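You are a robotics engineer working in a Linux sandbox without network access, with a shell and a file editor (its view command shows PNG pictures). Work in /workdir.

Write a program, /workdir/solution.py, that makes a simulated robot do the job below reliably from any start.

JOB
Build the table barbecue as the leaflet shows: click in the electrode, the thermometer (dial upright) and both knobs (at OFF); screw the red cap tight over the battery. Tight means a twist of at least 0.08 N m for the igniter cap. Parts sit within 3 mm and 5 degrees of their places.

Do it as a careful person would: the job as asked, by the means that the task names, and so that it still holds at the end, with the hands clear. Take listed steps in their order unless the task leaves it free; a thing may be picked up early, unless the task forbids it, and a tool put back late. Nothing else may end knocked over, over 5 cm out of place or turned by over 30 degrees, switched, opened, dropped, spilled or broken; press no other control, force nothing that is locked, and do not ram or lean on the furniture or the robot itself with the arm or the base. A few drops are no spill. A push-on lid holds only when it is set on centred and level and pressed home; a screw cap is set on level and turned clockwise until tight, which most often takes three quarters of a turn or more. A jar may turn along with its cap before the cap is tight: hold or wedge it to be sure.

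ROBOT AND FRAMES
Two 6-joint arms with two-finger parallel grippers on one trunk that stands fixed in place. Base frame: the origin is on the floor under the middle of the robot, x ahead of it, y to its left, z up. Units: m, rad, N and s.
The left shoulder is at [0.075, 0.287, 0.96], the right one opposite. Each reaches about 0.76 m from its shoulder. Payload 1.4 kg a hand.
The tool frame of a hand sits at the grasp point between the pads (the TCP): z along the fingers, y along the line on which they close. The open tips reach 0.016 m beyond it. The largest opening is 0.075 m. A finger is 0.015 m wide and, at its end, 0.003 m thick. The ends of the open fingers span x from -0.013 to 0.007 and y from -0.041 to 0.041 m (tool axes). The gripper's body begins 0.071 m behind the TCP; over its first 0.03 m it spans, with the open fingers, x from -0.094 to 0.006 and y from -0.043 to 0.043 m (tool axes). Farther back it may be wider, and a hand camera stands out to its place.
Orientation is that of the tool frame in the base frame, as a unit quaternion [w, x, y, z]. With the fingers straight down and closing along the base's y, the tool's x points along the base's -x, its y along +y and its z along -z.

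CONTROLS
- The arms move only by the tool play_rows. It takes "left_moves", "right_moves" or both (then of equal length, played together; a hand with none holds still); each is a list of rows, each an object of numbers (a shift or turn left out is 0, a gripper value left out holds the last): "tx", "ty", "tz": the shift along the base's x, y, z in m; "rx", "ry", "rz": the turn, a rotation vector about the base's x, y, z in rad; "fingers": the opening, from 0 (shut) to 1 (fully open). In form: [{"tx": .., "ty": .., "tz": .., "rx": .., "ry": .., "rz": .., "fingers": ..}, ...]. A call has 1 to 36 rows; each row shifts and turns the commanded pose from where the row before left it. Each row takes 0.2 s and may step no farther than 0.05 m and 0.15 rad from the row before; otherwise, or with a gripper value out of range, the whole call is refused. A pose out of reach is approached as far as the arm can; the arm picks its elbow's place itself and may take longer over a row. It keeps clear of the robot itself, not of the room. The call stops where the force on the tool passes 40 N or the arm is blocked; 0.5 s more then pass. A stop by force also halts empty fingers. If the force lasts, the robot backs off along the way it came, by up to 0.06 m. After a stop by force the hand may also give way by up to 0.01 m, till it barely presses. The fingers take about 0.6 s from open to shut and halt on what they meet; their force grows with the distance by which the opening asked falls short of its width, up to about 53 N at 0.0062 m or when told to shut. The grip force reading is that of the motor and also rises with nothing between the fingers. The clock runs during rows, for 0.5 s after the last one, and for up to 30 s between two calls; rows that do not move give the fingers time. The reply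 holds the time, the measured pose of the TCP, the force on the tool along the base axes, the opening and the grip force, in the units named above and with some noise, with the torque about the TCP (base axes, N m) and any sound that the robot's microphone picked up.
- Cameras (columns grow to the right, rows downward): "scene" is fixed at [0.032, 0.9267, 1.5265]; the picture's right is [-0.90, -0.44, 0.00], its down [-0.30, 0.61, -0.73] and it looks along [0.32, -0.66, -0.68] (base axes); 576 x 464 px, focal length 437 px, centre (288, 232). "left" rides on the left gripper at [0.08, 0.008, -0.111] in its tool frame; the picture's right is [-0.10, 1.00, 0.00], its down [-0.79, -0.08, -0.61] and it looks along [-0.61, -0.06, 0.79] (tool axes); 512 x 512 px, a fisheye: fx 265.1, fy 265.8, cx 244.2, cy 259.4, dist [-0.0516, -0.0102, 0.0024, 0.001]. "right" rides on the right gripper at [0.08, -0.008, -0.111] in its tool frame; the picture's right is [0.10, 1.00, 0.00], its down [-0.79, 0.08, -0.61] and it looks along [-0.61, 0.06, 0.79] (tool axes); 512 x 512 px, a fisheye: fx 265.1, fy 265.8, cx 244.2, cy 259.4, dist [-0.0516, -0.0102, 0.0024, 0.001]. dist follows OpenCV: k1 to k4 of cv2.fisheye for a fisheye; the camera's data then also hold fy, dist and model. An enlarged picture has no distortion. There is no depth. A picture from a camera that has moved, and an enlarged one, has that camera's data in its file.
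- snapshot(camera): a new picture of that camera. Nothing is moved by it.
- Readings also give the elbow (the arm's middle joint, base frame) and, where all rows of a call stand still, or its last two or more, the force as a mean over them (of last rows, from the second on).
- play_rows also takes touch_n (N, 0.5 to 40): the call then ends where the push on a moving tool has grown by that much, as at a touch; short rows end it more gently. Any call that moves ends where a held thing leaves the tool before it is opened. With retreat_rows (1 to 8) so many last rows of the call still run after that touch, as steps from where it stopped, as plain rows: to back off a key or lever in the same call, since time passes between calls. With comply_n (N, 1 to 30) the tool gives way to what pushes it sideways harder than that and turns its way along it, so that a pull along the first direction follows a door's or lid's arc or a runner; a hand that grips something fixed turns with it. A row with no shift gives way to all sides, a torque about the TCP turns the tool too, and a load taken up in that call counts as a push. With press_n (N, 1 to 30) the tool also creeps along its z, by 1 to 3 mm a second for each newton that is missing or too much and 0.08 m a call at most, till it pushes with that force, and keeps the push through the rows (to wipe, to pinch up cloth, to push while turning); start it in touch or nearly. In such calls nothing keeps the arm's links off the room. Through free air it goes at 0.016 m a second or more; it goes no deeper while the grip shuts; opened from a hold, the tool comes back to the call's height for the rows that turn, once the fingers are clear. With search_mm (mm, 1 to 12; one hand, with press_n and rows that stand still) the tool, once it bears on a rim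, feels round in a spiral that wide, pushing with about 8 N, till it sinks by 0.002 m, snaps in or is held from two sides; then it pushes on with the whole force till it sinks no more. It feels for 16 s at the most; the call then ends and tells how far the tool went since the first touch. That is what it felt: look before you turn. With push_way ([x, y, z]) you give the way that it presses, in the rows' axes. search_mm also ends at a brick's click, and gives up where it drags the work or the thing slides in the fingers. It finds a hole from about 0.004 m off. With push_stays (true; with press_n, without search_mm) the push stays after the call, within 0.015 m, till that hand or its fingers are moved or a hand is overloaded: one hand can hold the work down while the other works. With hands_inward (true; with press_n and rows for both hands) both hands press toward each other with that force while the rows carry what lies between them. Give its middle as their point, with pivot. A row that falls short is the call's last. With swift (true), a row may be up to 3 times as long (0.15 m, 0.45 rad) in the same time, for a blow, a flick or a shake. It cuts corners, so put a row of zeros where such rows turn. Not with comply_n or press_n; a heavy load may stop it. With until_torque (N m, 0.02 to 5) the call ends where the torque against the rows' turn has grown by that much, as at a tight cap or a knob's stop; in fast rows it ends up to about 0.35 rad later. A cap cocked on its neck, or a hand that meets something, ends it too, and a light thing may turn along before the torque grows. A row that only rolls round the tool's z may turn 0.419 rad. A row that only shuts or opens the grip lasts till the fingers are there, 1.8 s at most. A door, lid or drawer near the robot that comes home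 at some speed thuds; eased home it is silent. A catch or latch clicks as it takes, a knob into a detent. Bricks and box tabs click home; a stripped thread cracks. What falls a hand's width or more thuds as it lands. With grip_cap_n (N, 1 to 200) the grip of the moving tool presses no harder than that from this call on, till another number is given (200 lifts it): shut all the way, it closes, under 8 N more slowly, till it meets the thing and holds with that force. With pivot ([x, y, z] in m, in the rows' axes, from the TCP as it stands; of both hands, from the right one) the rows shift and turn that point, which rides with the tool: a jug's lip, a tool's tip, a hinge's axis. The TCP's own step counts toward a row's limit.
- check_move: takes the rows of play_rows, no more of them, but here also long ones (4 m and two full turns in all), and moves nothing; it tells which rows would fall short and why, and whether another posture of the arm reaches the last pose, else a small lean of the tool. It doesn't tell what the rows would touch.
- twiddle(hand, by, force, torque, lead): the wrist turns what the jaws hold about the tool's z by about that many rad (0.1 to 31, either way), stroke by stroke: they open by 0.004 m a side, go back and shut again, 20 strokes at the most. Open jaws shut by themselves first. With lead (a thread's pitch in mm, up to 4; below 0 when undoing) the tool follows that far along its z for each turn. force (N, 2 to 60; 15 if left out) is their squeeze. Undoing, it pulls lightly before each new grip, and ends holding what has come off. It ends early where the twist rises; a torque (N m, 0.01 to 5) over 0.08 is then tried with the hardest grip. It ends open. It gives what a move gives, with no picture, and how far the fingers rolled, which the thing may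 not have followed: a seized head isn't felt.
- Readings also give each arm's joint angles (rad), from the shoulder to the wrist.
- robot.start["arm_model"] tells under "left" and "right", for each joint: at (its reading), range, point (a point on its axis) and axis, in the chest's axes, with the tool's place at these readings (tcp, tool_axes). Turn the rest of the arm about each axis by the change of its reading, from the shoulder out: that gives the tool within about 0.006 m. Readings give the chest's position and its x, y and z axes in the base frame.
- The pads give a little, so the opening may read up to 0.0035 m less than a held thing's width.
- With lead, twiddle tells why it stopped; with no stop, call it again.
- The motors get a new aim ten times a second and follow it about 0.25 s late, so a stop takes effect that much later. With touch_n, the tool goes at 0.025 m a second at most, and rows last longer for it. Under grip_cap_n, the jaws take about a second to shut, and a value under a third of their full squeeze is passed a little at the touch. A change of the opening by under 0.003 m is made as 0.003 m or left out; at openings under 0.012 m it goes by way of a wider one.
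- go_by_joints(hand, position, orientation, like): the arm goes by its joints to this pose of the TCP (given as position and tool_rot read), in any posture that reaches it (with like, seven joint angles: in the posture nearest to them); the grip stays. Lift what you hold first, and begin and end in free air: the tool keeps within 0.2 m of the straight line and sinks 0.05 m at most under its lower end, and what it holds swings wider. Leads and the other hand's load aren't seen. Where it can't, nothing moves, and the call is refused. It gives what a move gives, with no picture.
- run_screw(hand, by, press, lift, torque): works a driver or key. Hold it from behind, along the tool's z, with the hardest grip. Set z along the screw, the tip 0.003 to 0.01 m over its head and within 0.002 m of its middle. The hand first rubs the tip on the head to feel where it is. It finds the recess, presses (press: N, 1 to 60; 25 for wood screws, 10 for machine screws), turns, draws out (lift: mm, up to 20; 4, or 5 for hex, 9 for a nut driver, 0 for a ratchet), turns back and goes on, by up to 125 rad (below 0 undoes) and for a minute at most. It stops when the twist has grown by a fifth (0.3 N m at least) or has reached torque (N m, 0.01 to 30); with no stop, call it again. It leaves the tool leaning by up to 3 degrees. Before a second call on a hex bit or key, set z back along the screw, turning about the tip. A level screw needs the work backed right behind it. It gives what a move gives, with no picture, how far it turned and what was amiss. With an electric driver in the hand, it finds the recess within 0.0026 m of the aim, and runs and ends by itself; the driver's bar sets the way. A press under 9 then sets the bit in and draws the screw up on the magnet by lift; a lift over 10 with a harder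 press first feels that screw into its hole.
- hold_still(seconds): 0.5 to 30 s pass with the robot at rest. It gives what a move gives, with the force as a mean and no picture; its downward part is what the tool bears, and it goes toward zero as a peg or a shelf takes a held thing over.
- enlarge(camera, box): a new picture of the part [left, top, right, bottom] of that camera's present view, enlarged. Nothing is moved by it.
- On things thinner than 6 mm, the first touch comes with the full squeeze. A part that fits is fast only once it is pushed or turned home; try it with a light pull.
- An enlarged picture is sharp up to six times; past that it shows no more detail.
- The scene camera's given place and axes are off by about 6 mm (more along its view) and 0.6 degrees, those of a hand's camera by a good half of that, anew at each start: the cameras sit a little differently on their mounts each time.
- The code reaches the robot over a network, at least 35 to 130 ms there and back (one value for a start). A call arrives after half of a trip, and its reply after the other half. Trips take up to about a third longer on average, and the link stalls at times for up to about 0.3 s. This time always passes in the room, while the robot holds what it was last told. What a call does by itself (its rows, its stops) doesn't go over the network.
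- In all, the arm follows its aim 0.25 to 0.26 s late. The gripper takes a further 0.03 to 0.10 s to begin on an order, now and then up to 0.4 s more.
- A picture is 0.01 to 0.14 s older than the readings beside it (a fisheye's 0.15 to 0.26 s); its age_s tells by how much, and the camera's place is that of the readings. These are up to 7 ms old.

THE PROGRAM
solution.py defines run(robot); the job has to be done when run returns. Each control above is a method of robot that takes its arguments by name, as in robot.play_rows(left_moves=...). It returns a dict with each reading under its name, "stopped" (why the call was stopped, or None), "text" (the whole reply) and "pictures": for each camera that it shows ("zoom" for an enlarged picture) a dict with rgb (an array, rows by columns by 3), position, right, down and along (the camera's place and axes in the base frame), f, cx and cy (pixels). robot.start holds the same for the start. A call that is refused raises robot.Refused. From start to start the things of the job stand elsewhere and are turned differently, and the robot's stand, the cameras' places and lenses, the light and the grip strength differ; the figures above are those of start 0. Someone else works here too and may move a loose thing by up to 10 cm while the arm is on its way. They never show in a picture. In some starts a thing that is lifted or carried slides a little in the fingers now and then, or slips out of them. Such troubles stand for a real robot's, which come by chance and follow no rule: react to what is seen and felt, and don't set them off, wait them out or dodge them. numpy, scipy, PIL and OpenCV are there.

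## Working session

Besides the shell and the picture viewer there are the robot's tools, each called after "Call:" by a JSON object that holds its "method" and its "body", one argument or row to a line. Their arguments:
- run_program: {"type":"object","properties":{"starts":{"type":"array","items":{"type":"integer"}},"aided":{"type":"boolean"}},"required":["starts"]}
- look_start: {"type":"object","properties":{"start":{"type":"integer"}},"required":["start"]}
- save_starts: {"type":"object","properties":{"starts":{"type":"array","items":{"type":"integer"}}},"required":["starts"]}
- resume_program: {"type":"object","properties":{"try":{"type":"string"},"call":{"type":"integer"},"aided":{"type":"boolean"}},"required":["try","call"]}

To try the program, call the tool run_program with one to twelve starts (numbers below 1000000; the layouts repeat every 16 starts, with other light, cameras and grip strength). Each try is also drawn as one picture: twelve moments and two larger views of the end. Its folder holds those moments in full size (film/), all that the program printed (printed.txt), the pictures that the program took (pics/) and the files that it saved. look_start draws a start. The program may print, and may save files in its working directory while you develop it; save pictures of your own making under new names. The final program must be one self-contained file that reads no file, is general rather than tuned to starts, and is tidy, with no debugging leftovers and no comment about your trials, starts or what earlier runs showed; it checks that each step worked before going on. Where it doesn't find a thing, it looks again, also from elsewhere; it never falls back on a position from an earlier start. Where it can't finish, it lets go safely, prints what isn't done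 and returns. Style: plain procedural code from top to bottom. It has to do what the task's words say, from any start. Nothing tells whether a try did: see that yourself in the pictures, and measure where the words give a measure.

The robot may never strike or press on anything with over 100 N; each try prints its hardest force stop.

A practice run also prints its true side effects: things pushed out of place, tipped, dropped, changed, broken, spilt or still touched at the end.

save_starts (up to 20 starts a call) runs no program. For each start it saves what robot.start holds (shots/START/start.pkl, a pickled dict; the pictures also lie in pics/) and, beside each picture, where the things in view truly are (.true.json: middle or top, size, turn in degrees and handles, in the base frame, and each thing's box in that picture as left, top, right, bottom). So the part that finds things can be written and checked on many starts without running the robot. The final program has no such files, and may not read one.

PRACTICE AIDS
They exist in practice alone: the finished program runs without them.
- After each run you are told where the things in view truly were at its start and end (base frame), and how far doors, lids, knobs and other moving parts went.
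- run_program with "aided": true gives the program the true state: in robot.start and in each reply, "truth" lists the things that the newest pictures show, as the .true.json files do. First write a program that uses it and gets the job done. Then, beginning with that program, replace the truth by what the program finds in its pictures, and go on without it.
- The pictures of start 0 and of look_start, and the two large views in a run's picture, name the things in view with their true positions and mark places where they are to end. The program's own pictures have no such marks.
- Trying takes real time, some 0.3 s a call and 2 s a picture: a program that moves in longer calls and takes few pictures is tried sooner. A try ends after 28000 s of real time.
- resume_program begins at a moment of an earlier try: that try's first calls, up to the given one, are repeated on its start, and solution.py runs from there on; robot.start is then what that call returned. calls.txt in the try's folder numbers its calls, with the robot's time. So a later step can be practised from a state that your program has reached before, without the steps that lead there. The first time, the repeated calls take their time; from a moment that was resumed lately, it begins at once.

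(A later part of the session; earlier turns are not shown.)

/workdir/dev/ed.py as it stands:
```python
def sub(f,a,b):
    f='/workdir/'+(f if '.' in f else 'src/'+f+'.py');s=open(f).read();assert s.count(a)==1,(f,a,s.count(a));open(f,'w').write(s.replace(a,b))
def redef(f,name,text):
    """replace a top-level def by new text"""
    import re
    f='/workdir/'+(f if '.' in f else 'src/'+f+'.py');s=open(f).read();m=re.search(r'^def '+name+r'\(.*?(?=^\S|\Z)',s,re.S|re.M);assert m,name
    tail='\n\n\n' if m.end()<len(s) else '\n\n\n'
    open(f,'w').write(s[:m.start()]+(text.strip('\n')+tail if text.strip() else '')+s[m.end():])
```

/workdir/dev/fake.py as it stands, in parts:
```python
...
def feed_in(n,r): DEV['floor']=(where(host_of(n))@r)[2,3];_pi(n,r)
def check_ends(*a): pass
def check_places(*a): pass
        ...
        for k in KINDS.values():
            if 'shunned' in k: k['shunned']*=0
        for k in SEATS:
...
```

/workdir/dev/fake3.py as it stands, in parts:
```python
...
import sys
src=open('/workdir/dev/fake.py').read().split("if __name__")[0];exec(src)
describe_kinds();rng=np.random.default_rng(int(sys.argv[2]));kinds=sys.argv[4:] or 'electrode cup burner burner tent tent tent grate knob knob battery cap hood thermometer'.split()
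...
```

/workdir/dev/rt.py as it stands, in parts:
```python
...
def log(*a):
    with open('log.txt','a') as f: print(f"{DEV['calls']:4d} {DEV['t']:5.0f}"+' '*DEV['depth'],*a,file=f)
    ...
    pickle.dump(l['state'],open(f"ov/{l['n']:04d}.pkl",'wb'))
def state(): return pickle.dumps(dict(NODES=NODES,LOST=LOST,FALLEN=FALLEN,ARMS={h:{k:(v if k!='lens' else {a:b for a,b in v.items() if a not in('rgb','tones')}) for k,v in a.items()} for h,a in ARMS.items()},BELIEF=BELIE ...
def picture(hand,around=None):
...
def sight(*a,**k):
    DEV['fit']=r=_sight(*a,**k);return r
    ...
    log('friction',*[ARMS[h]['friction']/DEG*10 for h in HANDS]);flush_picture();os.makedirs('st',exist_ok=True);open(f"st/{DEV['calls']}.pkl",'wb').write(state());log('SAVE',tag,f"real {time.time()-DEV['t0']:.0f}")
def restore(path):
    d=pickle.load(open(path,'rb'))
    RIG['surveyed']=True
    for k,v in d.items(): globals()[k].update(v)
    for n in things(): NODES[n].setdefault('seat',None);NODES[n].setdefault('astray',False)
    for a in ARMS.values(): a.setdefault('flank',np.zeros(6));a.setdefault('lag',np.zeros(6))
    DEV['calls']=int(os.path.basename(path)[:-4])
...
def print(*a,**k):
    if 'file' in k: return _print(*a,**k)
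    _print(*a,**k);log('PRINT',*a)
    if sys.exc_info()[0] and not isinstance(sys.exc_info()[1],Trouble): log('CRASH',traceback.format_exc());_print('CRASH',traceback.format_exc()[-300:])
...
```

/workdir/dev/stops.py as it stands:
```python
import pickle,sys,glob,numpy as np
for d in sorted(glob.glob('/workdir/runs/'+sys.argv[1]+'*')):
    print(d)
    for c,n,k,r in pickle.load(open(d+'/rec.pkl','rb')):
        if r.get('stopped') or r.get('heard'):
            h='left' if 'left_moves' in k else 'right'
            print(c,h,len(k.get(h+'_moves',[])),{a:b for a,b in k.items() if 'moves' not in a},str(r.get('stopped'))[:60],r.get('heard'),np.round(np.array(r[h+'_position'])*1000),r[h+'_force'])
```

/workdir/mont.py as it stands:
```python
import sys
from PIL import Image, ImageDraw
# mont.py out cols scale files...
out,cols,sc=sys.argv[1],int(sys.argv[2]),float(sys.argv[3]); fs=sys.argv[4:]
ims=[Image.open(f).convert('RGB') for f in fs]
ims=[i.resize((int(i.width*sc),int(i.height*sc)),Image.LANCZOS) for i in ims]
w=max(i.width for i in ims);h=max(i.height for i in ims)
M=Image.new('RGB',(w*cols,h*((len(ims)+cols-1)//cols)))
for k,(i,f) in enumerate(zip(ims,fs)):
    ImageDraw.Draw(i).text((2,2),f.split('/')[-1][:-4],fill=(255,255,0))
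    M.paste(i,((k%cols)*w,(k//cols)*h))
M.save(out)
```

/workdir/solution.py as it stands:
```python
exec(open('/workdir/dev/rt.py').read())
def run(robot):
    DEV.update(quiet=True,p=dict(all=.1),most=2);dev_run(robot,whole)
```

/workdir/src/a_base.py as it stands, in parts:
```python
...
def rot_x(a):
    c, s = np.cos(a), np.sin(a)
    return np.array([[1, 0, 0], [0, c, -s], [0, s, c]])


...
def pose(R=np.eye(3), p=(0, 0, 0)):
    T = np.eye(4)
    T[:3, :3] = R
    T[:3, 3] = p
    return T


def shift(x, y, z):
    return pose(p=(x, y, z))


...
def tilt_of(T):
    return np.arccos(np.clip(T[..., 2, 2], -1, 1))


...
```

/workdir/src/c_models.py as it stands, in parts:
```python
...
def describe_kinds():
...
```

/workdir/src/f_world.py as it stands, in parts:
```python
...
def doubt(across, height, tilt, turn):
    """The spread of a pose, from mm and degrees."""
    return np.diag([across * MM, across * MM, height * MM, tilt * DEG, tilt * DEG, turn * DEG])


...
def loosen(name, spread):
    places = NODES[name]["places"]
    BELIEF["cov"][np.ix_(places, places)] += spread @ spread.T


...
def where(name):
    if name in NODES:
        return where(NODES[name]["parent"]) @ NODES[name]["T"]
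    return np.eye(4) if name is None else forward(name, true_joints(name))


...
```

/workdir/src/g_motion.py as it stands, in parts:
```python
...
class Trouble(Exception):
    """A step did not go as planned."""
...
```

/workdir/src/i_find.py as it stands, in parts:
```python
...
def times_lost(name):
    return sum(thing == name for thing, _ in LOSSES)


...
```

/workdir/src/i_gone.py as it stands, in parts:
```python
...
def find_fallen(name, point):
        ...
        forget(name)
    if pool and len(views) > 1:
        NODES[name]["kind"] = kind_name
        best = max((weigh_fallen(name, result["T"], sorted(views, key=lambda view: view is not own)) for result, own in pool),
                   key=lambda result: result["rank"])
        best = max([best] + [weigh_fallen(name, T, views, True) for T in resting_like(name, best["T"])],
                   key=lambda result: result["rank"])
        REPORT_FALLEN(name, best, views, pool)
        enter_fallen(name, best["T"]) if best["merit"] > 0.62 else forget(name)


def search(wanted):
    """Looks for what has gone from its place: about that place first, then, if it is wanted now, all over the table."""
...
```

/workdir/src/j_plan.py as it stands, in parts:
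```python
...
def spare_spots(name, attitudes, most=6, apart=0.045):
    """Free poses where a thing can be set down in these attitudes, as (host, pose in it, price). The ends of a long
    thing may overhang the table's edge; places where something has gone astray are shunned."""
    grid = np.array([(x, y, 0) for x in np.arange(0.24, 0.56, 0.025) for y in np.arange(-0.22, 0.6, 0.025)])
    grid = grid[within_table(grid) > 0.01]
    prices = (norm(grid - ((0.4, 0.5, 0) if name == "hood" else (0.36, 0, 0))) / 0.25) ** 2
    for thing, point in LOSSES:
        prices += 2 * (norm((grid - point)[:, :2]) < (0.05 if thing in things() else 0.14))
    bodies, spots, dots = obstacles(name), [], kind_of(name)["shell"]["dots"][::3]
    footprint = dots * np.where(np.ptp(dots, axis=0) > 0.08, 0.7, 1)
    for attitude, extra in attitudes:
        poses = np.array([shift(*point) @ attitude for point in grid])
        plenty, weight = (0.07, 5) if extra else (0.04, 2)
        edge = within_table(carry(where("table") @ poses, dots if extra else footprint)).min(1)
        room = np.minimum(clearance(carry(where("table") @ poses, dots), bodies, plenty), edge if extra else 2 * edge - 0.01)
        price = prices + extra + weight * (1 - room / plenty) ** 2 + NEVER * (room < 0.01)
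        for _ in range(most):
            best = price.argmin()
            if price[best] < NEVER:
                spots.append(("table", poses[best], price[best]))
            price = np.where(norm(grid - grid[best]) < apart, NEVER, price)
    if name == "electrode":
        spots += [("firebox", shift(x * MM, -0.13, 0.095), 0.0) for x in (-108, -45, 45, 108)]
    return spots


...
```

```bash
cd /workdir; cat > dev/t76.py <<'EOF'
import glob,re,collections,numpy as np
D=collections.defaultdict(lambda:([],[]))
for f in glob.glob('runs/04[4-9]*/log.txt')+glob.glob('runs/05*/log.txt'):
    for l in open(f):
        m=re.search(r'cand (\w+)( \d)? (\d+) ([WZ]) m (\S+) s (\S+) c (\S+) .* err (\S+) (\S+)',l)
        if m and (m[4]=='Z' or m[1] in('hood','firebox')):
            e,a=float(m[8]),float(m[9]);D[m[1]][0 if e<12 and a<20 else 1].append(float(m[5]))
np.set_printoptions(precision=2,linewidth=200)
for k,(t,f) in D.items(): print(k,len(t),'true low',np.sort(t)[:9],'med %.2f'%np.median(t),'| other high',len(f),np.sort(f)[::-1][:14])
EOF
python dev/t76.py; grep -n "def cup" -A16 src/c_models.py; sed -n 150,247p src/c_models.py
```

```text
firebox 14 true low [0.75 0.76 0.82 0.83 0.85 0.87 0.9  0.91 0.91] med 0.91 | other high 2 [0.9  0.79]
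hood 16 true low [0.9  0.9  0.91 0.92 0.93 0.93 0.95 0.95 0.95] med 0.95 | other high 28 [ 0.48  0.39  0.17  0.02  0.02 -0.   -0.   -0.    0.   -0.   -0.   -0.   -0.   -0.  ]
tent 55 true low [0.   0.61 0.7  0.75 0.86 0.88 0.89 0.94 0.95] med 1.11 | other high 60 [0.86 0.85 0.84 0.7  0.68 0.65 0.63 0.63 0.59 0.58 0.57 0.57 0.56 0.56]
burner 33 true low [0.76 0.82 0.83 0.85 0.86 0.87 0.87 0.88 0.88] med 0.91 | other high 5 [0.79 0.76 0.53 0.33 0.  ]
cup 17 true low [0.7  0.7  0.71 0.72 0.73 0.77 0.77 0.79 0.79] med 0.79 | other high 19 [0.59 0.57 0.55 0.54 0.53 0.52 0.49 0.47 0.45 0.45 0.44 0.43 0.39 0.33]
electrode 16 true low [0.67 0.68 0.76 0.77 0.86 0.86 0.87 0.89 0.89] med 0.89 | other high 49 [0.91 0.78 0.67 0.66 0.58 0.57 0.56 0.56 0.51 0.49 0.47 0.47 0.47 0.46]
thermometer 14 true low [0.72 0.75 0.79 0.84 0.86 0.87 0.88 0.89 0.92] med 0.89 | other high 110 [0.97 0.82 0.75 0.67 0.65 0.65 0.6  0.6  0.6  0.59 0.56 0.56 0.56 0.55]
knob 34 true low [0.   1.03 1.04 1.05 1.06 1.08 1.09 1.09 1.09] med 1.12 | other high 8 [0.49 0.39 0.38 0.37 0.37 0.32 0.29 0.  ]
cap 12 true low [1.17 1.2  1.21 1.21 1.22 1.23 1.24 1.24 1.24] med 1.23 | other high 5 [1.26 1.18 1.15 1.09 0.  ]
grate 32 true low [0.71 0.84 0.84 0.87 0.89 0.9  0.9  0.91 0.92] med 0.99 | other high 1 [0.74]
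rack 0 true low [] med nan | other high 17 [0.91 0.9  0.89 0.89 0.88 0.87 0.85 0.83 0.82 0.82 0.81 0.77 0.75 0.75]
battery 15 true low [0.6  0.67 0.75 0.82 0.86 0.87 0.89 0.91 0.91] med 0.91 | other high 3 [1.   0.96 0.79]
85:def cup_pieces():
86-    def bowl(inset, floor, radius, angles):
87-        return [outline(28 - inset - radius * (1 - np.sin(a)), 49.8 - inset - radius * (1 - np.sin(a)),
88-                        floor + radius * (1 - np.cos(a)), 7.2 - inset - radius * (1 - np.sin(a))) for a in angles]
89-
90-    bends = np.radians([0, 22, 45, 67, 90])
91-    rim = [outline(28 - inset, 49.8 - inset, 22.6, 7.2 - inset) for inset in (0, 0.7)]
92-    return ([loft(bowl(0, 0, 5, bends) + rim + bowl(0.7, 1, 4, bends[::-1]), "steel")],
93-            [block(0, 0, 28, 49.8, 0, 22.6, "steel")])
94-
95-
96-def burner_pieces():
97-    """The brass end is at -y."""
98-    rings = [lathe([(9.7, 0), (9.7, 1.7), (inner, 1.7), (inner, 0)], "steel", 0, y, True, 16)
99-             for inner, y in ((4.6, -57), (3.1, 57))]
100-    body = tube([(6.1, -48), (8.2, -45.6), (8.9, -44.2), (8.9, -27.3), (8.2, -27.2), (8.2, 45.6), (6.1, 48)],
101-                ["brown", "brass", "brass", "brass", "brown", "brown"], 13)

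def thermometer_pieces():
    """The top of the dial is at +y."""
    arc = [(r * np.cos(a), r * np.sin(a)) for r, way in ((16.15, 1), (13.85, -1)) for a in np.linspace(0.79, 1.49, 4)[::way]]
    return ([lathe([(0.5, -0.8), (2.55, 3.2), (2.55, 24.25)], "steel", sides=12),
             lathe([(20, 24.25), (20, 34.25), (18.6, 36), (16.9, 36), (16.89, 36)], ["steel"] * 3 + ["black"], sides=32),
             turned(block(7.6, 0, 6.1, 0.6, 36, 36.1, "red"), rot_z(-2.4)),
             lathe([(1.5, 36), (1.5, 36.15)], "white", sides=8),
             loft([[(x, y, z) for x, y in arc] for z in (36, 36.05)], "lime")],
            [lathe([(2.5, 0), (2.5, 24)], "steel", sides=6), lathe([(20.3, 24), (20.3, 36)], "steel", sides=16)])


def pad_middle(pitch, overlap):
    """The point of the pad that lies this far over the lowest point of a finger that is tipped by pitch."""
    x, z = np.meshgrid(np.arange(-14, 7, 0.2), np.arange(-10, 16.1, 0.2))
    levels, back, front = np.array(FINGER)[:, :3].T
    pad = np.stack([x, 0 * x, z], -1)[(x >= np.interp(z, levels, back)) & (x <= np.interp(z, levels, front))]
    heights = pad @ pointing(0, pitch)[2]
    return pad[abs(heights - heights.min() - overlap) < 0.2].mean(0) * MM


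def grips(points, yaws, pitches, overlap, width, tilt=0, roll=0, price=0):
    """Ways to hold a thing by these points as it lies tilted by tilt; the fingertips pass the point by overlap."""
    ways = []
    for pitch in pitches:
        pad = pad_middle(pitch * DEG, overlap)
        for (point, extra), yaw in itertools.product(points, yaws):
            R = rot_y(-tilt * DEG) @ rot_x(roll * DEG) @ pointing(yaw * DEG, pitch * DEG)
            point = np.array(point) * MM
            ways.append((pose(R, point - R @ pad), point, width * MM, price + extra + (pitch / 50) ** 2))
    return ways


def kind(pieces, turns=1, rests=(np.eye(4),)):
    """turns is the order of its symmetry about z; rests are the poses in which it can lie on the table."""
    return dict(mesh=solid(pieces[0]), shell=shell(pieces[1]), turns=turns, rests=rests, echoes=[])


def part(pieces, turns, ways, slack, squeeze, rests=(np.eye(4),)):
    """A thing to be handled: the ways to hold it, how much wider the fingers open, and their force."""
    facts = kind(pieces, turns, rests)
    tools, points, widths, costs = map(np.array, zip(*ways))
    return dict(facts, tools=tools, points=points, widths=widths, costs=costs, slack=slack * MM, squeeze=squeeze,
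                shunned=np.zeros((2, len(costs))), pushes=0)


def lying(tilt, height, middle=0):
    return raised(pose(rot_y(tilt * DEG)), height * MM) @ shift(0, 0, -middle * MM)


def along(reach, height, price, count=5):
    return [((0, y, height), price * (y / reach) ** 2) for y in np.linspace(-reach, reach, count)]


# where a thing can be pinched whichever way up it lies: the points, the axis of the jaws (None: across a round
# thing), the width and how far the fingertips pass the point
PINCHES = {"electrode": [([((0, 0, 12), 0)], None, 12, 4.6)],
           "battery": [([((0, 0, 25), 0)], None, 14, 5.5), ([((0, 0, 25), 2)], 2, 50, 5)],
           "cap": [([((0, 0, 12), 0)], None, 30, 7), ([((0, 0, 12), 1)], 2, 24, 7)],
           "knob": [([((0, 0, 15), 0)], None, 31, 7), ([((0, 0, 12), 1)], 2, 24, 7)],
           "thermometer": [([((0, 0, 30), 0)], None, 40, 4.8)],
           "cup": [(along(34, 13, 0.5), 0, 55, 6), ([((x, y, 11), 0) for x in (-26, 26) for y in (-15, 0, 15)], 2, 22.6, 6)],
           "burner": [(along(22, 4.8, 0.6), 0, 19.8, 3.6), (along(22, 10.6, 0.6), 2, 21.2, 5)],
           "tent": [(along(60, 5, 1.5), 0, 50, 3.5), ([((0, y, 2.5), 1) for y in range(-60, 61, 30)], 0, 50, 2)]}
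ROUND = 24
LEANS, AROUND, ALONG, ACROSS = range(-40, 51, 5), range(0, 360, 15), (0, 180), (90, 270)
KINDS = {}


def describe_kinds():
    upright = np.eye(4)
    dial = [((0, 0, 30), 0)]
    handle = [((x, 12.4, 98), (x / 15) ** 2) for x in (-10, 0, 10)]
    KINDS.update(
        firebox=kind(firebox_pieces()), stand=kind(stand_pieces()), rack=kind(rack_pieces()),
        electrode=part(electrode_pieces(), ROUND, grips([((0, 0, 14), 0)], [0], LEANS, 7, 12)
                       + grips([((0, 0, 12), 0)], ALONG, LEANS, 4.6, 12, 90), 12, 30, (upright, lying(90, 6, 12))),
        cup=part(cup_pieces(), 2, grips(along(24, 16, 0.5), [90], LEANS, 8, 55)
                 + grips([((0, 48.5, 16), 0)], ALONG, LEANS, 6, 1, price=2), 14, 6),
        burner=part(burner_pieces(), 1, grips(along(22, 4.8, 0.6), ACROSS, LEANS, 3.6, 19.8), 14, 30),
        tent=part(tent_pieces(), 2, grips(along(68, 6, 4.1, 11), [90], LEANS, 4.8, 50), 14, 25),
        grate=part(grate_pieces(), 2, grips(along(10, 8, 1) + [((x, 0, 8), 3) for x in (-48.4, 48.4)], [90], LEANS, 6.5, 27.6),
                   15, 50),
        knob=part(knob_pieces(), 1, grips([((0, 0, 16), 0)], AROUND, range(-40, 41, 10), 7, 30), 14, 50),
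        battery=part(battery_pieces(), ROUND, grips([((0, 0, 44), 0)], [0], range(-40, 66, 5), 5.5, 14)
                     + grips([((0, 0, 30), 0)], ALONG, LEANS, 5.5, 14, 90), 16, 25, (upright, lying(90, 7, 25))),
        cap=part(cap_pieces(), ROUND, grips([((0, 0, 16), 0)], [0], LEANS, 8, 30), 14, 20),
        hood=part(hood_pieces(), 1, grips(handle, ALONG, range(-60, 61, 5), 12, 19.6)
                  + grips(handle, ALONG, LEANS, 12, 23, roll=40, price=2), 20, 50),
        thermometer=part(thermometer_pieces(), ROUND, grips(dial, [0], range(-60, 76, 5), 6, 40)
                         + grips(dial, ALONG, range(-25, 16, 5), 7, 40, 90, price=1)
                         + grips(dial, [0], LEANS, 4.8, 40, 180), 14, 30,
                         (lying(52, 0.9), lying(90, 20, 30), lying(180, 36))))
    KINDS["grate"]["echoes"] = [shift(s * x, s * y, 0) for x, y in MM * np.array([(48.4, 0), (11.4, 0), (4.8, 0), (0, 6.4)])
                                for s in (1, -1)]
    KINDS["tent"]["echoes"] = [shift(0, y * MM, 0) for y in (-18, -9, 9, 18)]

numpy/_core/fromnumeric.py:3860: RuntimeWarning: Mean of empty slice.
  return _methods._mean(a, axis=axis, dtype=dtype,
numpy/_core/_methods.py:144: RuntimeWarning: invalid value encountered in scalar divide
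  ret = ret.dtype.type(ret / rcount)
```

```bash
cd /workdir; cat > dev/t77.py <<'EOF'
import sys,re
exec(open('/workdir/dev/rt.py').read())
describe_kinds()
for d in sorted(glob.glob('runs/049*')+glob.glob('runs/050*')+glob.glob('runs/048*')):
    L=open(d+'/log.txt').read().split('\n');on=False;out=[]
    for l in L:
        if 'TAKE cup' in l: on=True;ns=[]
        m=re.search(r'see cup (\d+) ([WZ])',l)
        if on and m: ns.append((int(m[1]),m[2]))
        if on and (' lower ' in l):
            on=False
            for n,z in ns[-3:]:
                try: lens,st=pickle.load(open(f'{d}/ov/{n:04d}.pkl','rb'))
                except Exception: continue
                for k,v in pickle.loads(st).items(): globals()[k].update(v)
                flip=shift(0,0,.0226)@pose(rot_x(np.pi))
                r=[sight('cup',lens,where('cup')@T,doubt(2,1,2,3),3,1) for T in(np.eye(4),flip)]
                out.append(f"{n}{z} {r[0]['score']:.2f}/{r[1]['score']:.2f} ({r[0]['count']}/{r[1]['count']})")
    print(d[5:],*out)
EOF
python dev/t77.py; python mont.py v/a.png 3 0.6 runs/050_start67/ov/0375.png runs/050_start67/ov/0376.png runs/050_start67/ov/0390.png
```

```text
048_start58 158W 0.75/0.73 (272/112) 159Z 0.60/0.73 (275/124) 161Z 0.61/0.75 (286/129)
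048_start59 164W 0.71/0.76 (264/110) 165Z 0.68/0.74 (277/126) 168Z 0.66/0.72 (289/131)
049_start57 167W 0.76/0.81 (280/114) 168Z 0.70/0.80 (288/131) 170Z 0.68/0.73 (292/131)
049_start61 174W 0.76/0.90 (290/114) 175Z 0.69/0.81 (288/120) 177Z 0.66/0.76 (286/122) 205W 0.75/0.73 (273/113) 206Z 0.59/0.74 (279/126) 208Z 0.58/0.74 (290/131)
049_start62 166W 0.70/0.73 (231/91) 167Z 0.63/0.67 (235/103) 169Z 0.62/0.65 (292/132)
049_start63 182W 0.78/0.84 (250/102) 183Z 0.74/0.82 (251/109) 185Z 0.74/0.76 (281/127)
050_start64 149W 0.77/0.87 (273/119) 150Z 0.72/0.83 (274/121) 153Z 0.70/0.81 (273/121) 184W 0.70/0.77 (263/110) 185Z 0.61/0.72 (271/122) 188Z 0.62/0.69 (289/130)
050_start65 102W 0.76/0.79 (293/113) 103Z 0.68/0.74 (297/115) 105Z 0.70/0.72 (280/109) 136W 0.76/0.85 (269/110) 137Z 0.71/0.80 (269/120) 140Z 0.68/0.71 (276/124)
050_start66 187W 0.74/0.81 (267/109) 188Z 0.63/0.70 (268/117) 191Z 0.65/0.72 (281/126) 214W 0.71/0.78 (274/113) 215Z 0.67/0.79 (277/121) 218Z 0.61/0.78 (290/129)
050_start67 214W 0.75/0.72 (258/109) 215Z 0.67/0.74 (283/130) 219Z 0.68/0.70 (297/134) 326W 0.55/0.82 (308/108) 327Z 0.55/0.76 (320/121) 331Z 0.51/0.82 (287/112) 348W 0.73/0.74 (272/122) 349Z 0.45/0.77 (272/121) 352Z 0.62/0.79 (121/61) 379W 0.65/0.78 (265/109) 380Z 0.58/0.86 (268/117) 382Z 0.60/0.87 (273/124)
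```

View /workdir/v/a.png

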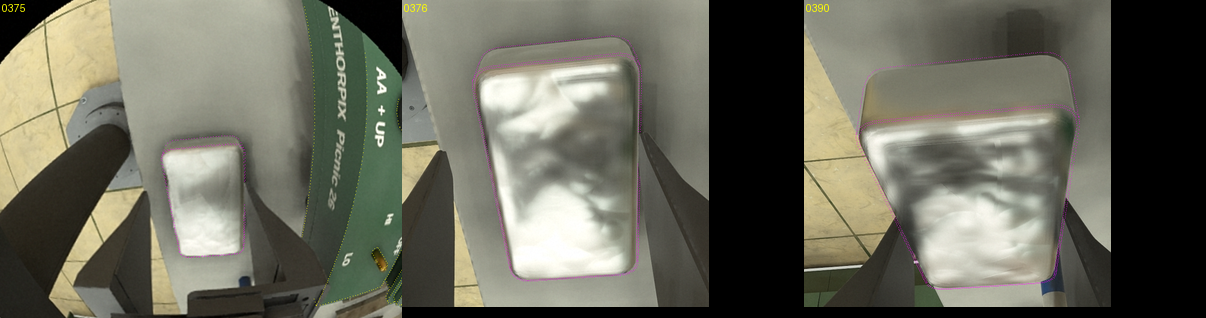

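```bash
cd /workdir; cat > /tmp/e3.py <<'EOF'
exec(open('/workdir/dev/ed.py').read())
redef('k_handle','check_ends','''
def check_ends(name, lens, lead):
    """The electrode's two ends, and the cup's top and bottom, can only be told apart from close by."""
    flip = shift(0, 0, 0.024 if name == "electrode" else 0.0226) @ pose(rot_x(np.pi))
    kept, flipped = (sight(name, lens, where(name) @ T, doubt(2, 1, 0.3, 3), 3, 1)["score"] for T in (np.eye(4), flip))
    if flipped > kept + lead:
        NODES[name]["T"] = NODES[name]["T"] @ flip
        loosen(name, NODES[name]["wander"])
        if name == "cup":
            FALLEN.add(name)
        raise Trouble("it lies the other way round")
''')
sub('k_handle','''    if name == "electrode":
        check_ends(name, lens)
''','''    if name == "electrode" or name == "cup" and times_lost(name) and tilt_of(where(name)) < 1:
        check_ends(name, lens, 0.04 if name == "electrode" else 0.22)
''')
sub('i_gone','''if best["merit"] > 0.62 else''','''if best["merit"] > {"thermometer": 0.56, "tent": 0.7}.get(kind_name, 0.62) else''')
sub('dev/rt.py',"dict(NODES=NODES,LOST=LOST,","dict(NODES=NODES,LOSSES=LOSSES,LOST=LOST,")
sub('dev/rt.py',"    for k,v in d.items(): globals()[k].update(v)\n","    put_back(d)\n")
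sub('dev/rt.py',"    for k,v in pickle.loads(st).items(): globals()[k].update(v)\n","    put_back(pickle.loads(st))\n")
sub('dev/rt.py',"def restore(path):","def put_back(d):\n    for k,v in d.items():\n        if k=='LOSSES': LOSSES[:]=v\n        else: globals()[k].update(v)\ndef restore(path):")
sub('dev/fake.py',"k['shunned']*=0","k['shunned']*=0;k['pushes']=0")
EOF
python /tmp/e3.py; sed -i 's/for k,v in pickle.loads(st).items(): globals()\[k\].update(v)/put_back(pickle.loads(st))/' dev/t*.py; grep -l "globals()\[k\].update" dev/*.py; ls shots | tr '\n' ' '; (python dev/fake.py 0 1 2 3 4 5 6 7 > /tmp/f1 2>&1 & python dev/fake.py 8 9 10 11 12 13 14 15 > /tmp/f2 2>&1; wait); cat /tmp/f1 /tmp/f2 | cut -c1-220
```

```text
dev/core.py
dev/rt.py
0 1 10 11 12 13 14 15 2 3 4 5 6 7 8 9 0  ele:r.l. cup:l.l. bur:r.l. bur:r.l. ten:l. ten:r.l. ten:r.l. gra:l. gra:l. kno:l. kno:r. bat:r. cap:r.l. hoo:l.l. the:r.l. [] robot 884s real 37
1  ele:Pl.r.l. cup:l.l. bur:r.l. bur:r.l. ten:l. ten:r.l. ten:Pl.l. gra:l. gra:l. kno:l. kno:l. bat:l. cap:r.l. hoo:l.l. the:r.l.l.. [] robot 972s real 36
2  ele:l.r.l. cup:l. bur:r.l. bur:r.l. ten:l. ten:Pl. ten:r.l. gra:l. gra:l. kno:l. kno:r. bat:l. cap:l. hoo:l. the:r.l.l.. [] robot 893s real 37
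3  ele:Pl.l. cup:l. bur:r.l. bur:r.l. ten:r.l. ten:r.l. ten:Pl.l. gra:l. gra:l. kno:l. kno:r. bat:l. cap:r.l. hoo:l.l. the:l.. [] robot 939s real 35
4  ele:r.r.l. cup:l. bur:r.l. bur:r.l. ten:l. ten:l. ten:r.l. gra:l. gra:l. kno:l. kno:l. bat:l. cap:r.l. hoo:l.l. the:l. [] robot 870s real 32
5  ele:r.l. cup:l. bur:r. bur:r.l. ten:r. ten:r. ten:Pr.l. gra:l. gra:l. kno:l. kno:r. bat:r. cap:l. hoo:l. the:r.l.. [] robot 775s real 74
6  ele:l. cup:l. bur:r.l. bur:r.l. ten:l. ten:l. ten:Pl. gra:l. gra:l. kno:l. kno:l. bat:l. cap:r.l. hoo:l. the:r.l. [] robot 760s real 41
7  ele:l.l. cup:l. bur:r.l. bur:r.l. ten:l. ten:r.l. ten:l. gra:l. gra:l. kno:l. kno:l. bat:r. cap:r.l. hoo:l. the:l. [] robot 758s real 26
8  ele:l. cup:l. bur:r.l. bur:r.l. ten:l. ten:r.l. ten:r.l. gra:l. gra:l. kno:l. kno:l. bat:l. cap:r.l. hoo:l. the:r.l.. [] robot 851s real 26
9  ele:l.r.l. cup:l. bur:r.l. bur:r.l. ten:l. ten:r.l. ten:Pl. gra:l. gra:l. kno:l. kno:l. bat:l. cap:r.l. hoo:l. the:l.. [] robot 828s real 33
10  ele:l.l. cup:l. bur:r.l. bur:r.l. ten:l. ten:r.l. ten:Pl. gra:l. gra:l. kno:l. kno:l. bat:l. cap:r.l. hoo:l. the:l. [] robot 804s real 28
11  ele:r.l. cup:l. bur:r.l. bur:r.l. ten:l. ten:r.l. ten:Pl. gra:l. gra:l. kno:l. kno:r. bat:r. cap:l. hoo:l. the:r.l.. [] robot 830s real 32
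12  ele:l.l. cup:l. bur:r.l. bur:r.l. ten:l. ten:r.l. ten:Pl. gra:l. gra:l. kno:l. kno:l. bat:r. cap:l.l. hoo:l. the:l. [] robot 796s real 33
13  ele:r.l.l. cup:l. bur:r.l. bur:r.l. ten:l. ten:r.l. ten:r.l. gra:l. gra:l. kno:l. kno:l. bat:r. cap:r.l. hoo:l.l. the:r.l. [] robot 909s real 32
14  ele:l.l.l. cup:l. bur:r.l. bur:r.l. ten:l. ten:l. ten:Pl. gra:l. gra:l. kno:l. kno:l. bat:l. cap:l. hoo:l. the:l.. [] robot 765s real 30
15  ele:l.l. cup:l. bur:r.l. bur:r.l. ten:l. ten:r.l. ten:l. gra:l. gra:l. kno:l. kno:l. bat:l. cap:r.l. hoo:l. the:l.. [] robot 767s real 30
```

```bash
cd /workdir; cp dev/h_full.py solution.py; cat solution.py
```

```text
exec(open('/workdir/dev/rt.py').read())
def run(robot):
    DEV['quiet']=True;dev_run(robot,whole)
```

Call:
{"method": "run_program", "body": {
  "starts": [70,71,72,60],
  "aided": true
}}

```text
start 70: the program ran to its end; ended at 2142 s after 1418 calls; force stops 0; side effects: none; picture: runs/051_start70/film.png
truly, at the start (base frame, m): barbecue firebox middle [0.407, 0.254, 0.799], turned -93.0 degrees; foil grease cup middle [0.275, 0.046, 0.751], turned -91.0 degrees; burner tube middle [0.502, -0.158, 0.751], turned -83.0 degrees; burner tube middle [0.477, -0.216, 0.751], turned 89.0 degrees; flame tent middle [0.424, 0.066, 0.751], turned -93.0 degrees; flame tent middle [0.49, -0.011, 0.751], turned -89.0 degrees; flame tent middle [0.419, -0.092, 0.751], turned -84.0 degrees; half grate middle [0.257, 0.632, 0.747], turned -90.0 degrees; half grate middle [0.253, 0.483, 0.747], turned -90.0 degrees; igniter battery middle [0.244, -0.126, 0.765], turned 52.0 degrees; barbecue hood middle [0.445, 0.563, 0.793], turned -90.0 degrees; spark electrode middle [0.298, -0.041, 0.755],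 turned -88.0 degrees; burner knob middle [0.229, -0.045, 0.752], turned -112.0 degrees; burner knob middle [0.192, -0.163, 0.752], turned -11.0 degrees; igniter cap middle [0.186, -0.22, 0.752], turned 52.0 degrees; hood thermometer middle [0.304, -0.203, 0.752], turned -159.0 degrees
truly, at the end (base frame, m): barbecue firebox middle [0.407, 0.254, 0.799], turned -93.0 degrees; barbecue hood middle [0.437, 0.252, 0.901], turned -93.0 degrees; burner knob middle [0.32, 0.339, 0.847], turned -93.0 degrees; burner knob middle [0.312, 0.179, 0.847], turned -92.0 degrees; igniter cap middle [0.316, 0.259, 0.847], turned -97.0 degrees; hood thermometer middle [0.4, 0.253, 0.912], turned -92.0 degrees; parts block middle [0.3, -0.132, 0.754], turned -90.0 degrees
truly, parts that move: wall cupboard light button slides from 0 (shut) to 2 (open) mm: -0 at the start, -0 to -0 on the way, -0 at the end
tent: it does not go in
tent: it slipped out
knob: it is not where it was
cap: it is not where it was
hood: it slipped out
thermometer: it does not click
The barbecue is built.

start 71: the program ran to its end; ended at 1865 s after 1220 calls; force stops 0; side effects: none; picture: runs/051_start71/film.png
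truly, at the start (base frame, m): barbecue firebox middle [0.445, 0.206, 0.799], turned -89.0 degrees; foil grease cup middle [0.317, -0.004, 0.751], turned -88.0 degrees; burner tube middle [0.392, -0.276, 0.751], turned -84.0 degrees; burner tube middle [0.583, -0.235, 0.751], turned 96.0 degrees; flame tent middle [0.514, 0.015, 0.751], turned -95.0 degrees; flame tent middle [0.585, -0.057, 0.751], turned -90.0 degrees; flame tent middle [0.592, -0.162, 0.751], turned -95.0 degrees; half grate middle [0.353, 0.588, 0.747], turned -90.0 degrees; half grate middle [0.353, 0.433, 0.747], turned -90.0 degrees; igniter battery middle [0.472, -0.165, 0.765], turned 23.0 degrees; barbecue hood middle [0.541, 0.505, 0.793], turned -90.0 degrees; spark electrode middle [0.385, -0.082, 0.746], turned -178.0 degrees; burner knob middle [0.303, -0.074, 0.752], turned -49.0 degrees; burner knob middle [0.272, -0.136, 0.752], turned -1.0 degrees; igniter cap middle [0.465, -0.211, 0.752], turned -9.0 degrees; hood thermometer middle [0.324, -0.199, 0.758], turned 179.0 degrees
truly, at the end (base frame, m): barbecue firebox middle [0.445, 0.206, 0.799], turned -89.0 degrees; barbecue hood middle [0.477, 0.206, 0.901], turned -89.0 degrees; burner knob middle [0.352, 0.285, 0.847], turned -88.0 degrees; burner knob middle [0.355, 0.125, 0.847], turned -89.0 degrees; igniter cap middle [0.354, 0.205, 0.847], turned -99.0 degrees; hood thermometer middle [0.439, 0.205, 0.912], turned -87.0 degrees; parts block middle [0.4, -0.182, 0.754], turned -90.0 degrees
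electrode: it is not where it was
The barbecue is built.

start 72: the program ran to its end; ended at 2021 s after 1269 calls; force stops 0; side effects: none; picture: runs/051_start72/film.png
truly, at the start (base frame, m): barbecue firebox middle [0.533, 0.201, 0.799], turned -89.0 degrees; foil grease cup middle [0.347, 0.032, 0.751], turned -164.0 degrees; burner tube middle [0.609, -0.217, 0.751], turned -95.0 degrees; burner tube middle [0.597, -0.268, 0.751], turned 87.0 degrees; flame tent middle [0.537, 0.006, 0.751], turned -88.0 degrees; flame tent middle [0.617, -0.071, 0.751], turned -91.0 degrees; flame tent middle [0.583, -0.144, 0.751], turned -86.0 degrees; half grate middle [0.395, 0.583, 0.747], turned -82.0 degrees; half grate middle [0.403, 0.433, 0.747], turned -90.0 degrees; igniter battery middle [0.305, -0.068, 0.765], turned 40.0 degrees; barbecue hood middle [0.595, 0.513, 0.793], turned -90.0 degrees; spark electrode middle [0.47, -0.047, 0.755], turned -107.0 degrees; burner knob middle [0.382, -0.068, 0.752], turned 76.0 degrees; burner knob middle [0.37, -0.155, 0.752], turned -133.0 degrees; igniter cap middle [0.35, -0.245, 0.752], turned 18.0 degrees; hood thermometer middle [0.48, -0.239, 0.763], turned 32.0 degrees
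truly, at the end (base frame, m): barbecue firebox middle [0.533, 0.201, 0.799], turned -89.0 degrees; barbecue hood middle [0.564, 0.202, 0.901], turned -89.0 degrees; burner knob middle [0.44, 0.28, 0.847], turned -89.0 degrees; burner knob middle [0.442, 0.12, 0.847], turned -87.0 degrees; igniter cap middle [0.441, 0.2, 0.847], turned -77.0 degrees; hood thermometer middle [0.527, 0.202, 0.912], turned -88.0 degrees; parts block middle [0.444, -0.191, 0.754], turned -86.0 degrees
truly, parts that move: wall cupboard light button slides from 0 (shut) to 2 (open) mm: -0 at the start, -0 to -0 on the way, -0 at the end
burner: it slipped out
The barbecue is built.

start 60: the program ran to its end; ended at 1926 s after 1305 calls; force stops 0; side effects: none; picture: runs/051_start60/film.png
truly, at the start (base frame, m): barbecue firebox middle [0.416, 0.261, 0.799], turned -95.0 degrees; foil grease cup middle [0.326, 0.051, 0.751], turned -98.0 degrees; burner tube middle [0.535, -0.154, 0.751], turned -97.0 degrees; burner tube middle [0.482, -0.213, 0.751], turned 86.0 degrees; flame tent middle [0.47, 0.067, 0.751], turned -86.0 degrees; flame tent middle [0.497, -0.021, 0.751], turned -88.0 degrees; flame tent middle [0.49, -0.089, 0.751], turned -90.0 degrees; half grate middle [0.286, 0.632, 0.747], turned -91.0 degrees; half grate middle [0.303, 0.483, 0.747], turned -90.0 degrees; igniter battery middle [0.689, -0.152, 0.765], turned 146.0 degrees; barbecue hood middle [0.495, 0.563, 0.793], turned -90.0 degrees; spark electrode middle [0.353, -0.019, 0.746], turned -79.0 degrees; burner knob middle [0.283, -0.062, 0.752], turned -57.0 degrees; burner knob middle [0.246, -0.144, 0.752], turned -138.0 degrees; igniter cap middle [0.253, 0.156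, 0.752], turned 85.0 degrees; hood thermometer middle [0.338, -0.217, 0.758], turned -65.0 degrees
truly, at the end (base frame, m): barbecue firebox middle [0.416, 0.261, 0.799], turned -95.0 degrees; barbecue hood middle [0.448, 0.259, 0.901], turned -95.0 degrees; burner knob middle [0.331, 0.348, 0.847], turned -94.0 degrees; burner knob middle [0.318, 0.188, 0.847], turned -94.0 degrees; igniter cap middle [0.325, 0.268, 0.847], turned -63.0 degrees; hood thermometer middle [0.41, 0.262, 0.912], turned -94.0 degrees; parts block middle [0.35, -0.132, 0.754], turned -90.0 degrees
electrode: there is no way to hold it
electrode: there is no way to hold it
The barbecue is built.
```

```bash
cd /workdir; python dev/audit.py 051; python dev/stops.py 051 | cut -c1-200 | head -30; grep -n "TROUBLE\|CRASH\|LOSE" runs/051_*/log.txt | cut -c10-140
```

```text
051_start60 box moved 0; ele 1.5 cup 0.7 bur 1.1 bur 1.7 ten 0.8 ten 0.7 ten 0.6 gra 2.1 gra 1.3 kno 2.0 kno 1.6 bat 1.0 cap 1.0 hoo 1.7 the 1.1
051_start70 box moved 0; ele 1.4 cup 1.0 bur 1.3 bur 1.4 ten 1.7 ten 1.7 ten 1.0 gra 1.1 gra 1.1 kno 1.0 kno 0.7 bat 0.4 cap 0.4 hoo 0.6 the 1.7
051_start71 box moved 0; ele 1.4 cup 1.7 bur 1.1 bur 1.1 ten 1.6 ten 1.2 ten 1.0 gra 0.8 gra 1.6 kno 1.4 kno 1.2 bat 0.6 cap 0.8 hoo 1.6 the 1.1
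051_start72 box moved 0; ele 1.4 cup 0.9 bur 1.1 bur 1.1 ten 0.7 ten 1.7 ten 0.5 gra 0.9 gra 0.9 kno 1.4 kno 2.0 bat 1.7 cap 0.8 hoo 0.7 the 1.6
/workdir/runs/051_start60
151 left 15 {'press_n': 20, 'push_way': [0, 0, -1]} None snap [449. 313. 798.] [-1.4, -3.0, 20.0]
871 left 15 {'press_n': 20, 'push_way': [0, 0, -1]} None snap [330. 351. 855.] [-3.2, -4.3, 19.0]
922 left 15 {'press_n': 20, 'push_way': [0, 0, -1]} None snap [318. 188. 857.] [0.4, 4.4, 18.2]
1295 left 15 {'press_n': 20, 'push_way': [0, 0, -1]} None snap [409. 262. 931.] [-2.3, 2.7, 19.8]
/workdir/runs/051_start70
127 left 15 {'press_n': 20, 'push_way': [0, 0, -1]} None snap [439. 308. 796.] [-2.7, -3.2, 21.5]
512 left 3 {} stopped in row 3 (left hand): the arm was blocked (forearm o None [443. 335. 860.] [-9.0, 0.8, -1.0]
595 left 3 {} stopped in row 2 (left hand): the arm was blocked (forearm o None [442. 334. 860.] [-6.8, -0.3, -0.8]
630 left 13 {} stopped in row 10 (left hand): the held thing left the tool; thud [382.  41. 888.] [0.1, 0.8, 0.1]
835 left 15 {'press_n': 20, 'push_way': [0, 0, -1]} None snap [317. 341. 858.] [0.5, -2.2, 19.6]
897 left 15 {'press_n': 20, 'push_way': [0, 0, -1]} None snap [306. 176. 854.] [6.3, -7.2, 21.3]
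1193 left 4 {} stopped in row 4 (left hand): the held thing left the tool;  None [460. 566. 881.] [-1.7, -0.6, -0.9]
1336 left 3 {} None snap [402. 257. 939.] [-0.7, 0.5, 6.6]
/workdir/runs/051_start71
186 left 15 {'press_n': 20, 'push_way': [0, 0, -1]} None snap [473. 266. 800.] [-0.8, -2.4, 22.1]
767 left 15 {'press_n': 20, 'push_way': [0, 0, -1]} None snap [349. 292. 858.] [-0.2, -3.1, 20.9]
820 left 15 {'press_n': 20, 'push_way': [0, 0, -1]} None snap [355. 135. 858.] [1.0, -3.9, 20.0]
1209 left 15 {'press_n': 20, 'push_way': [0, 0, -1]} None snap [437. 209. 925.] [-6.5, -0.4, 20.9]
/workdir/runs/051_start72
99 left 15 {'press_n': 20, 'push_way': [0, 0, -1]} None snap [562. 254. 800.] [-3.7, 0.3, 20.1]
168 right 17 {} stopped in row 6 (right hand): the held thing left the tool; None [ 542. -109.  823.] [0.7, 0.7, -0.6]
801 left 15 {'press_n': 20, 'push_way': [0, 0, -1]} None snap [438. 278. 857.] [2.0, 1.8, 20.1]
855 left 15 {'press_n': 20, 'push_way': [0, 0, -1]} None snap [442. 119. 857.] [-8.2, 5.1, 20.7]
1258 left 15 {'press_n': 20, 'push_way': [0, 0, -1]} None snap [524. 201. 928.] [-5.8, -0.4, 19.2]
start60/log.txt:245:  69   169 LOSE electrode
start70/log.txt:1117: 620   901  TROUBLE feed_in it does not go in
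start70/log.txt:1130: 630   915   LOSE tent 2
start70/log.txt:1131: 630   915   TROUBLE travel it slipped out
start70/log.txt:1132: 630   915  TROUBLE set_down it slipped out
start70/log.txt:1442: 846  1268  LOSE knob 2
start70/log.txt:1443: 846  1268  TROUBLE take it is not where it was
start70/log.txt:1611: 972  1442  LOSE cap
start70/log.txt:1612: 972  1442  TROUBLE take it is not where it was
start70/log.txt:1805:1193  1797  LOSE hood
start70/log.txt:1806:1193  1797  TROUBLE take it slipped out
start70/log.txt:2032:1375  2075   TROUBLE press_home it does not click
start70/log.txt:2034:1378  2080  TROUBLE make_fast it does not click
start71/log.txt:217:  70   162  LOSE electrode
start71/log.txt:218:  70   162  TROUBLE take it is not where it was
start72/log.txt:327: 168   291   LOSE burner 1
start72/log.txt:328: 168   291   TROUBLE travel it slipped out
start72/log.txt:329: 168   291  TROUBLE set_down it slipped out
start72/log.txt:396: 217   421  LOSE burner 1
```

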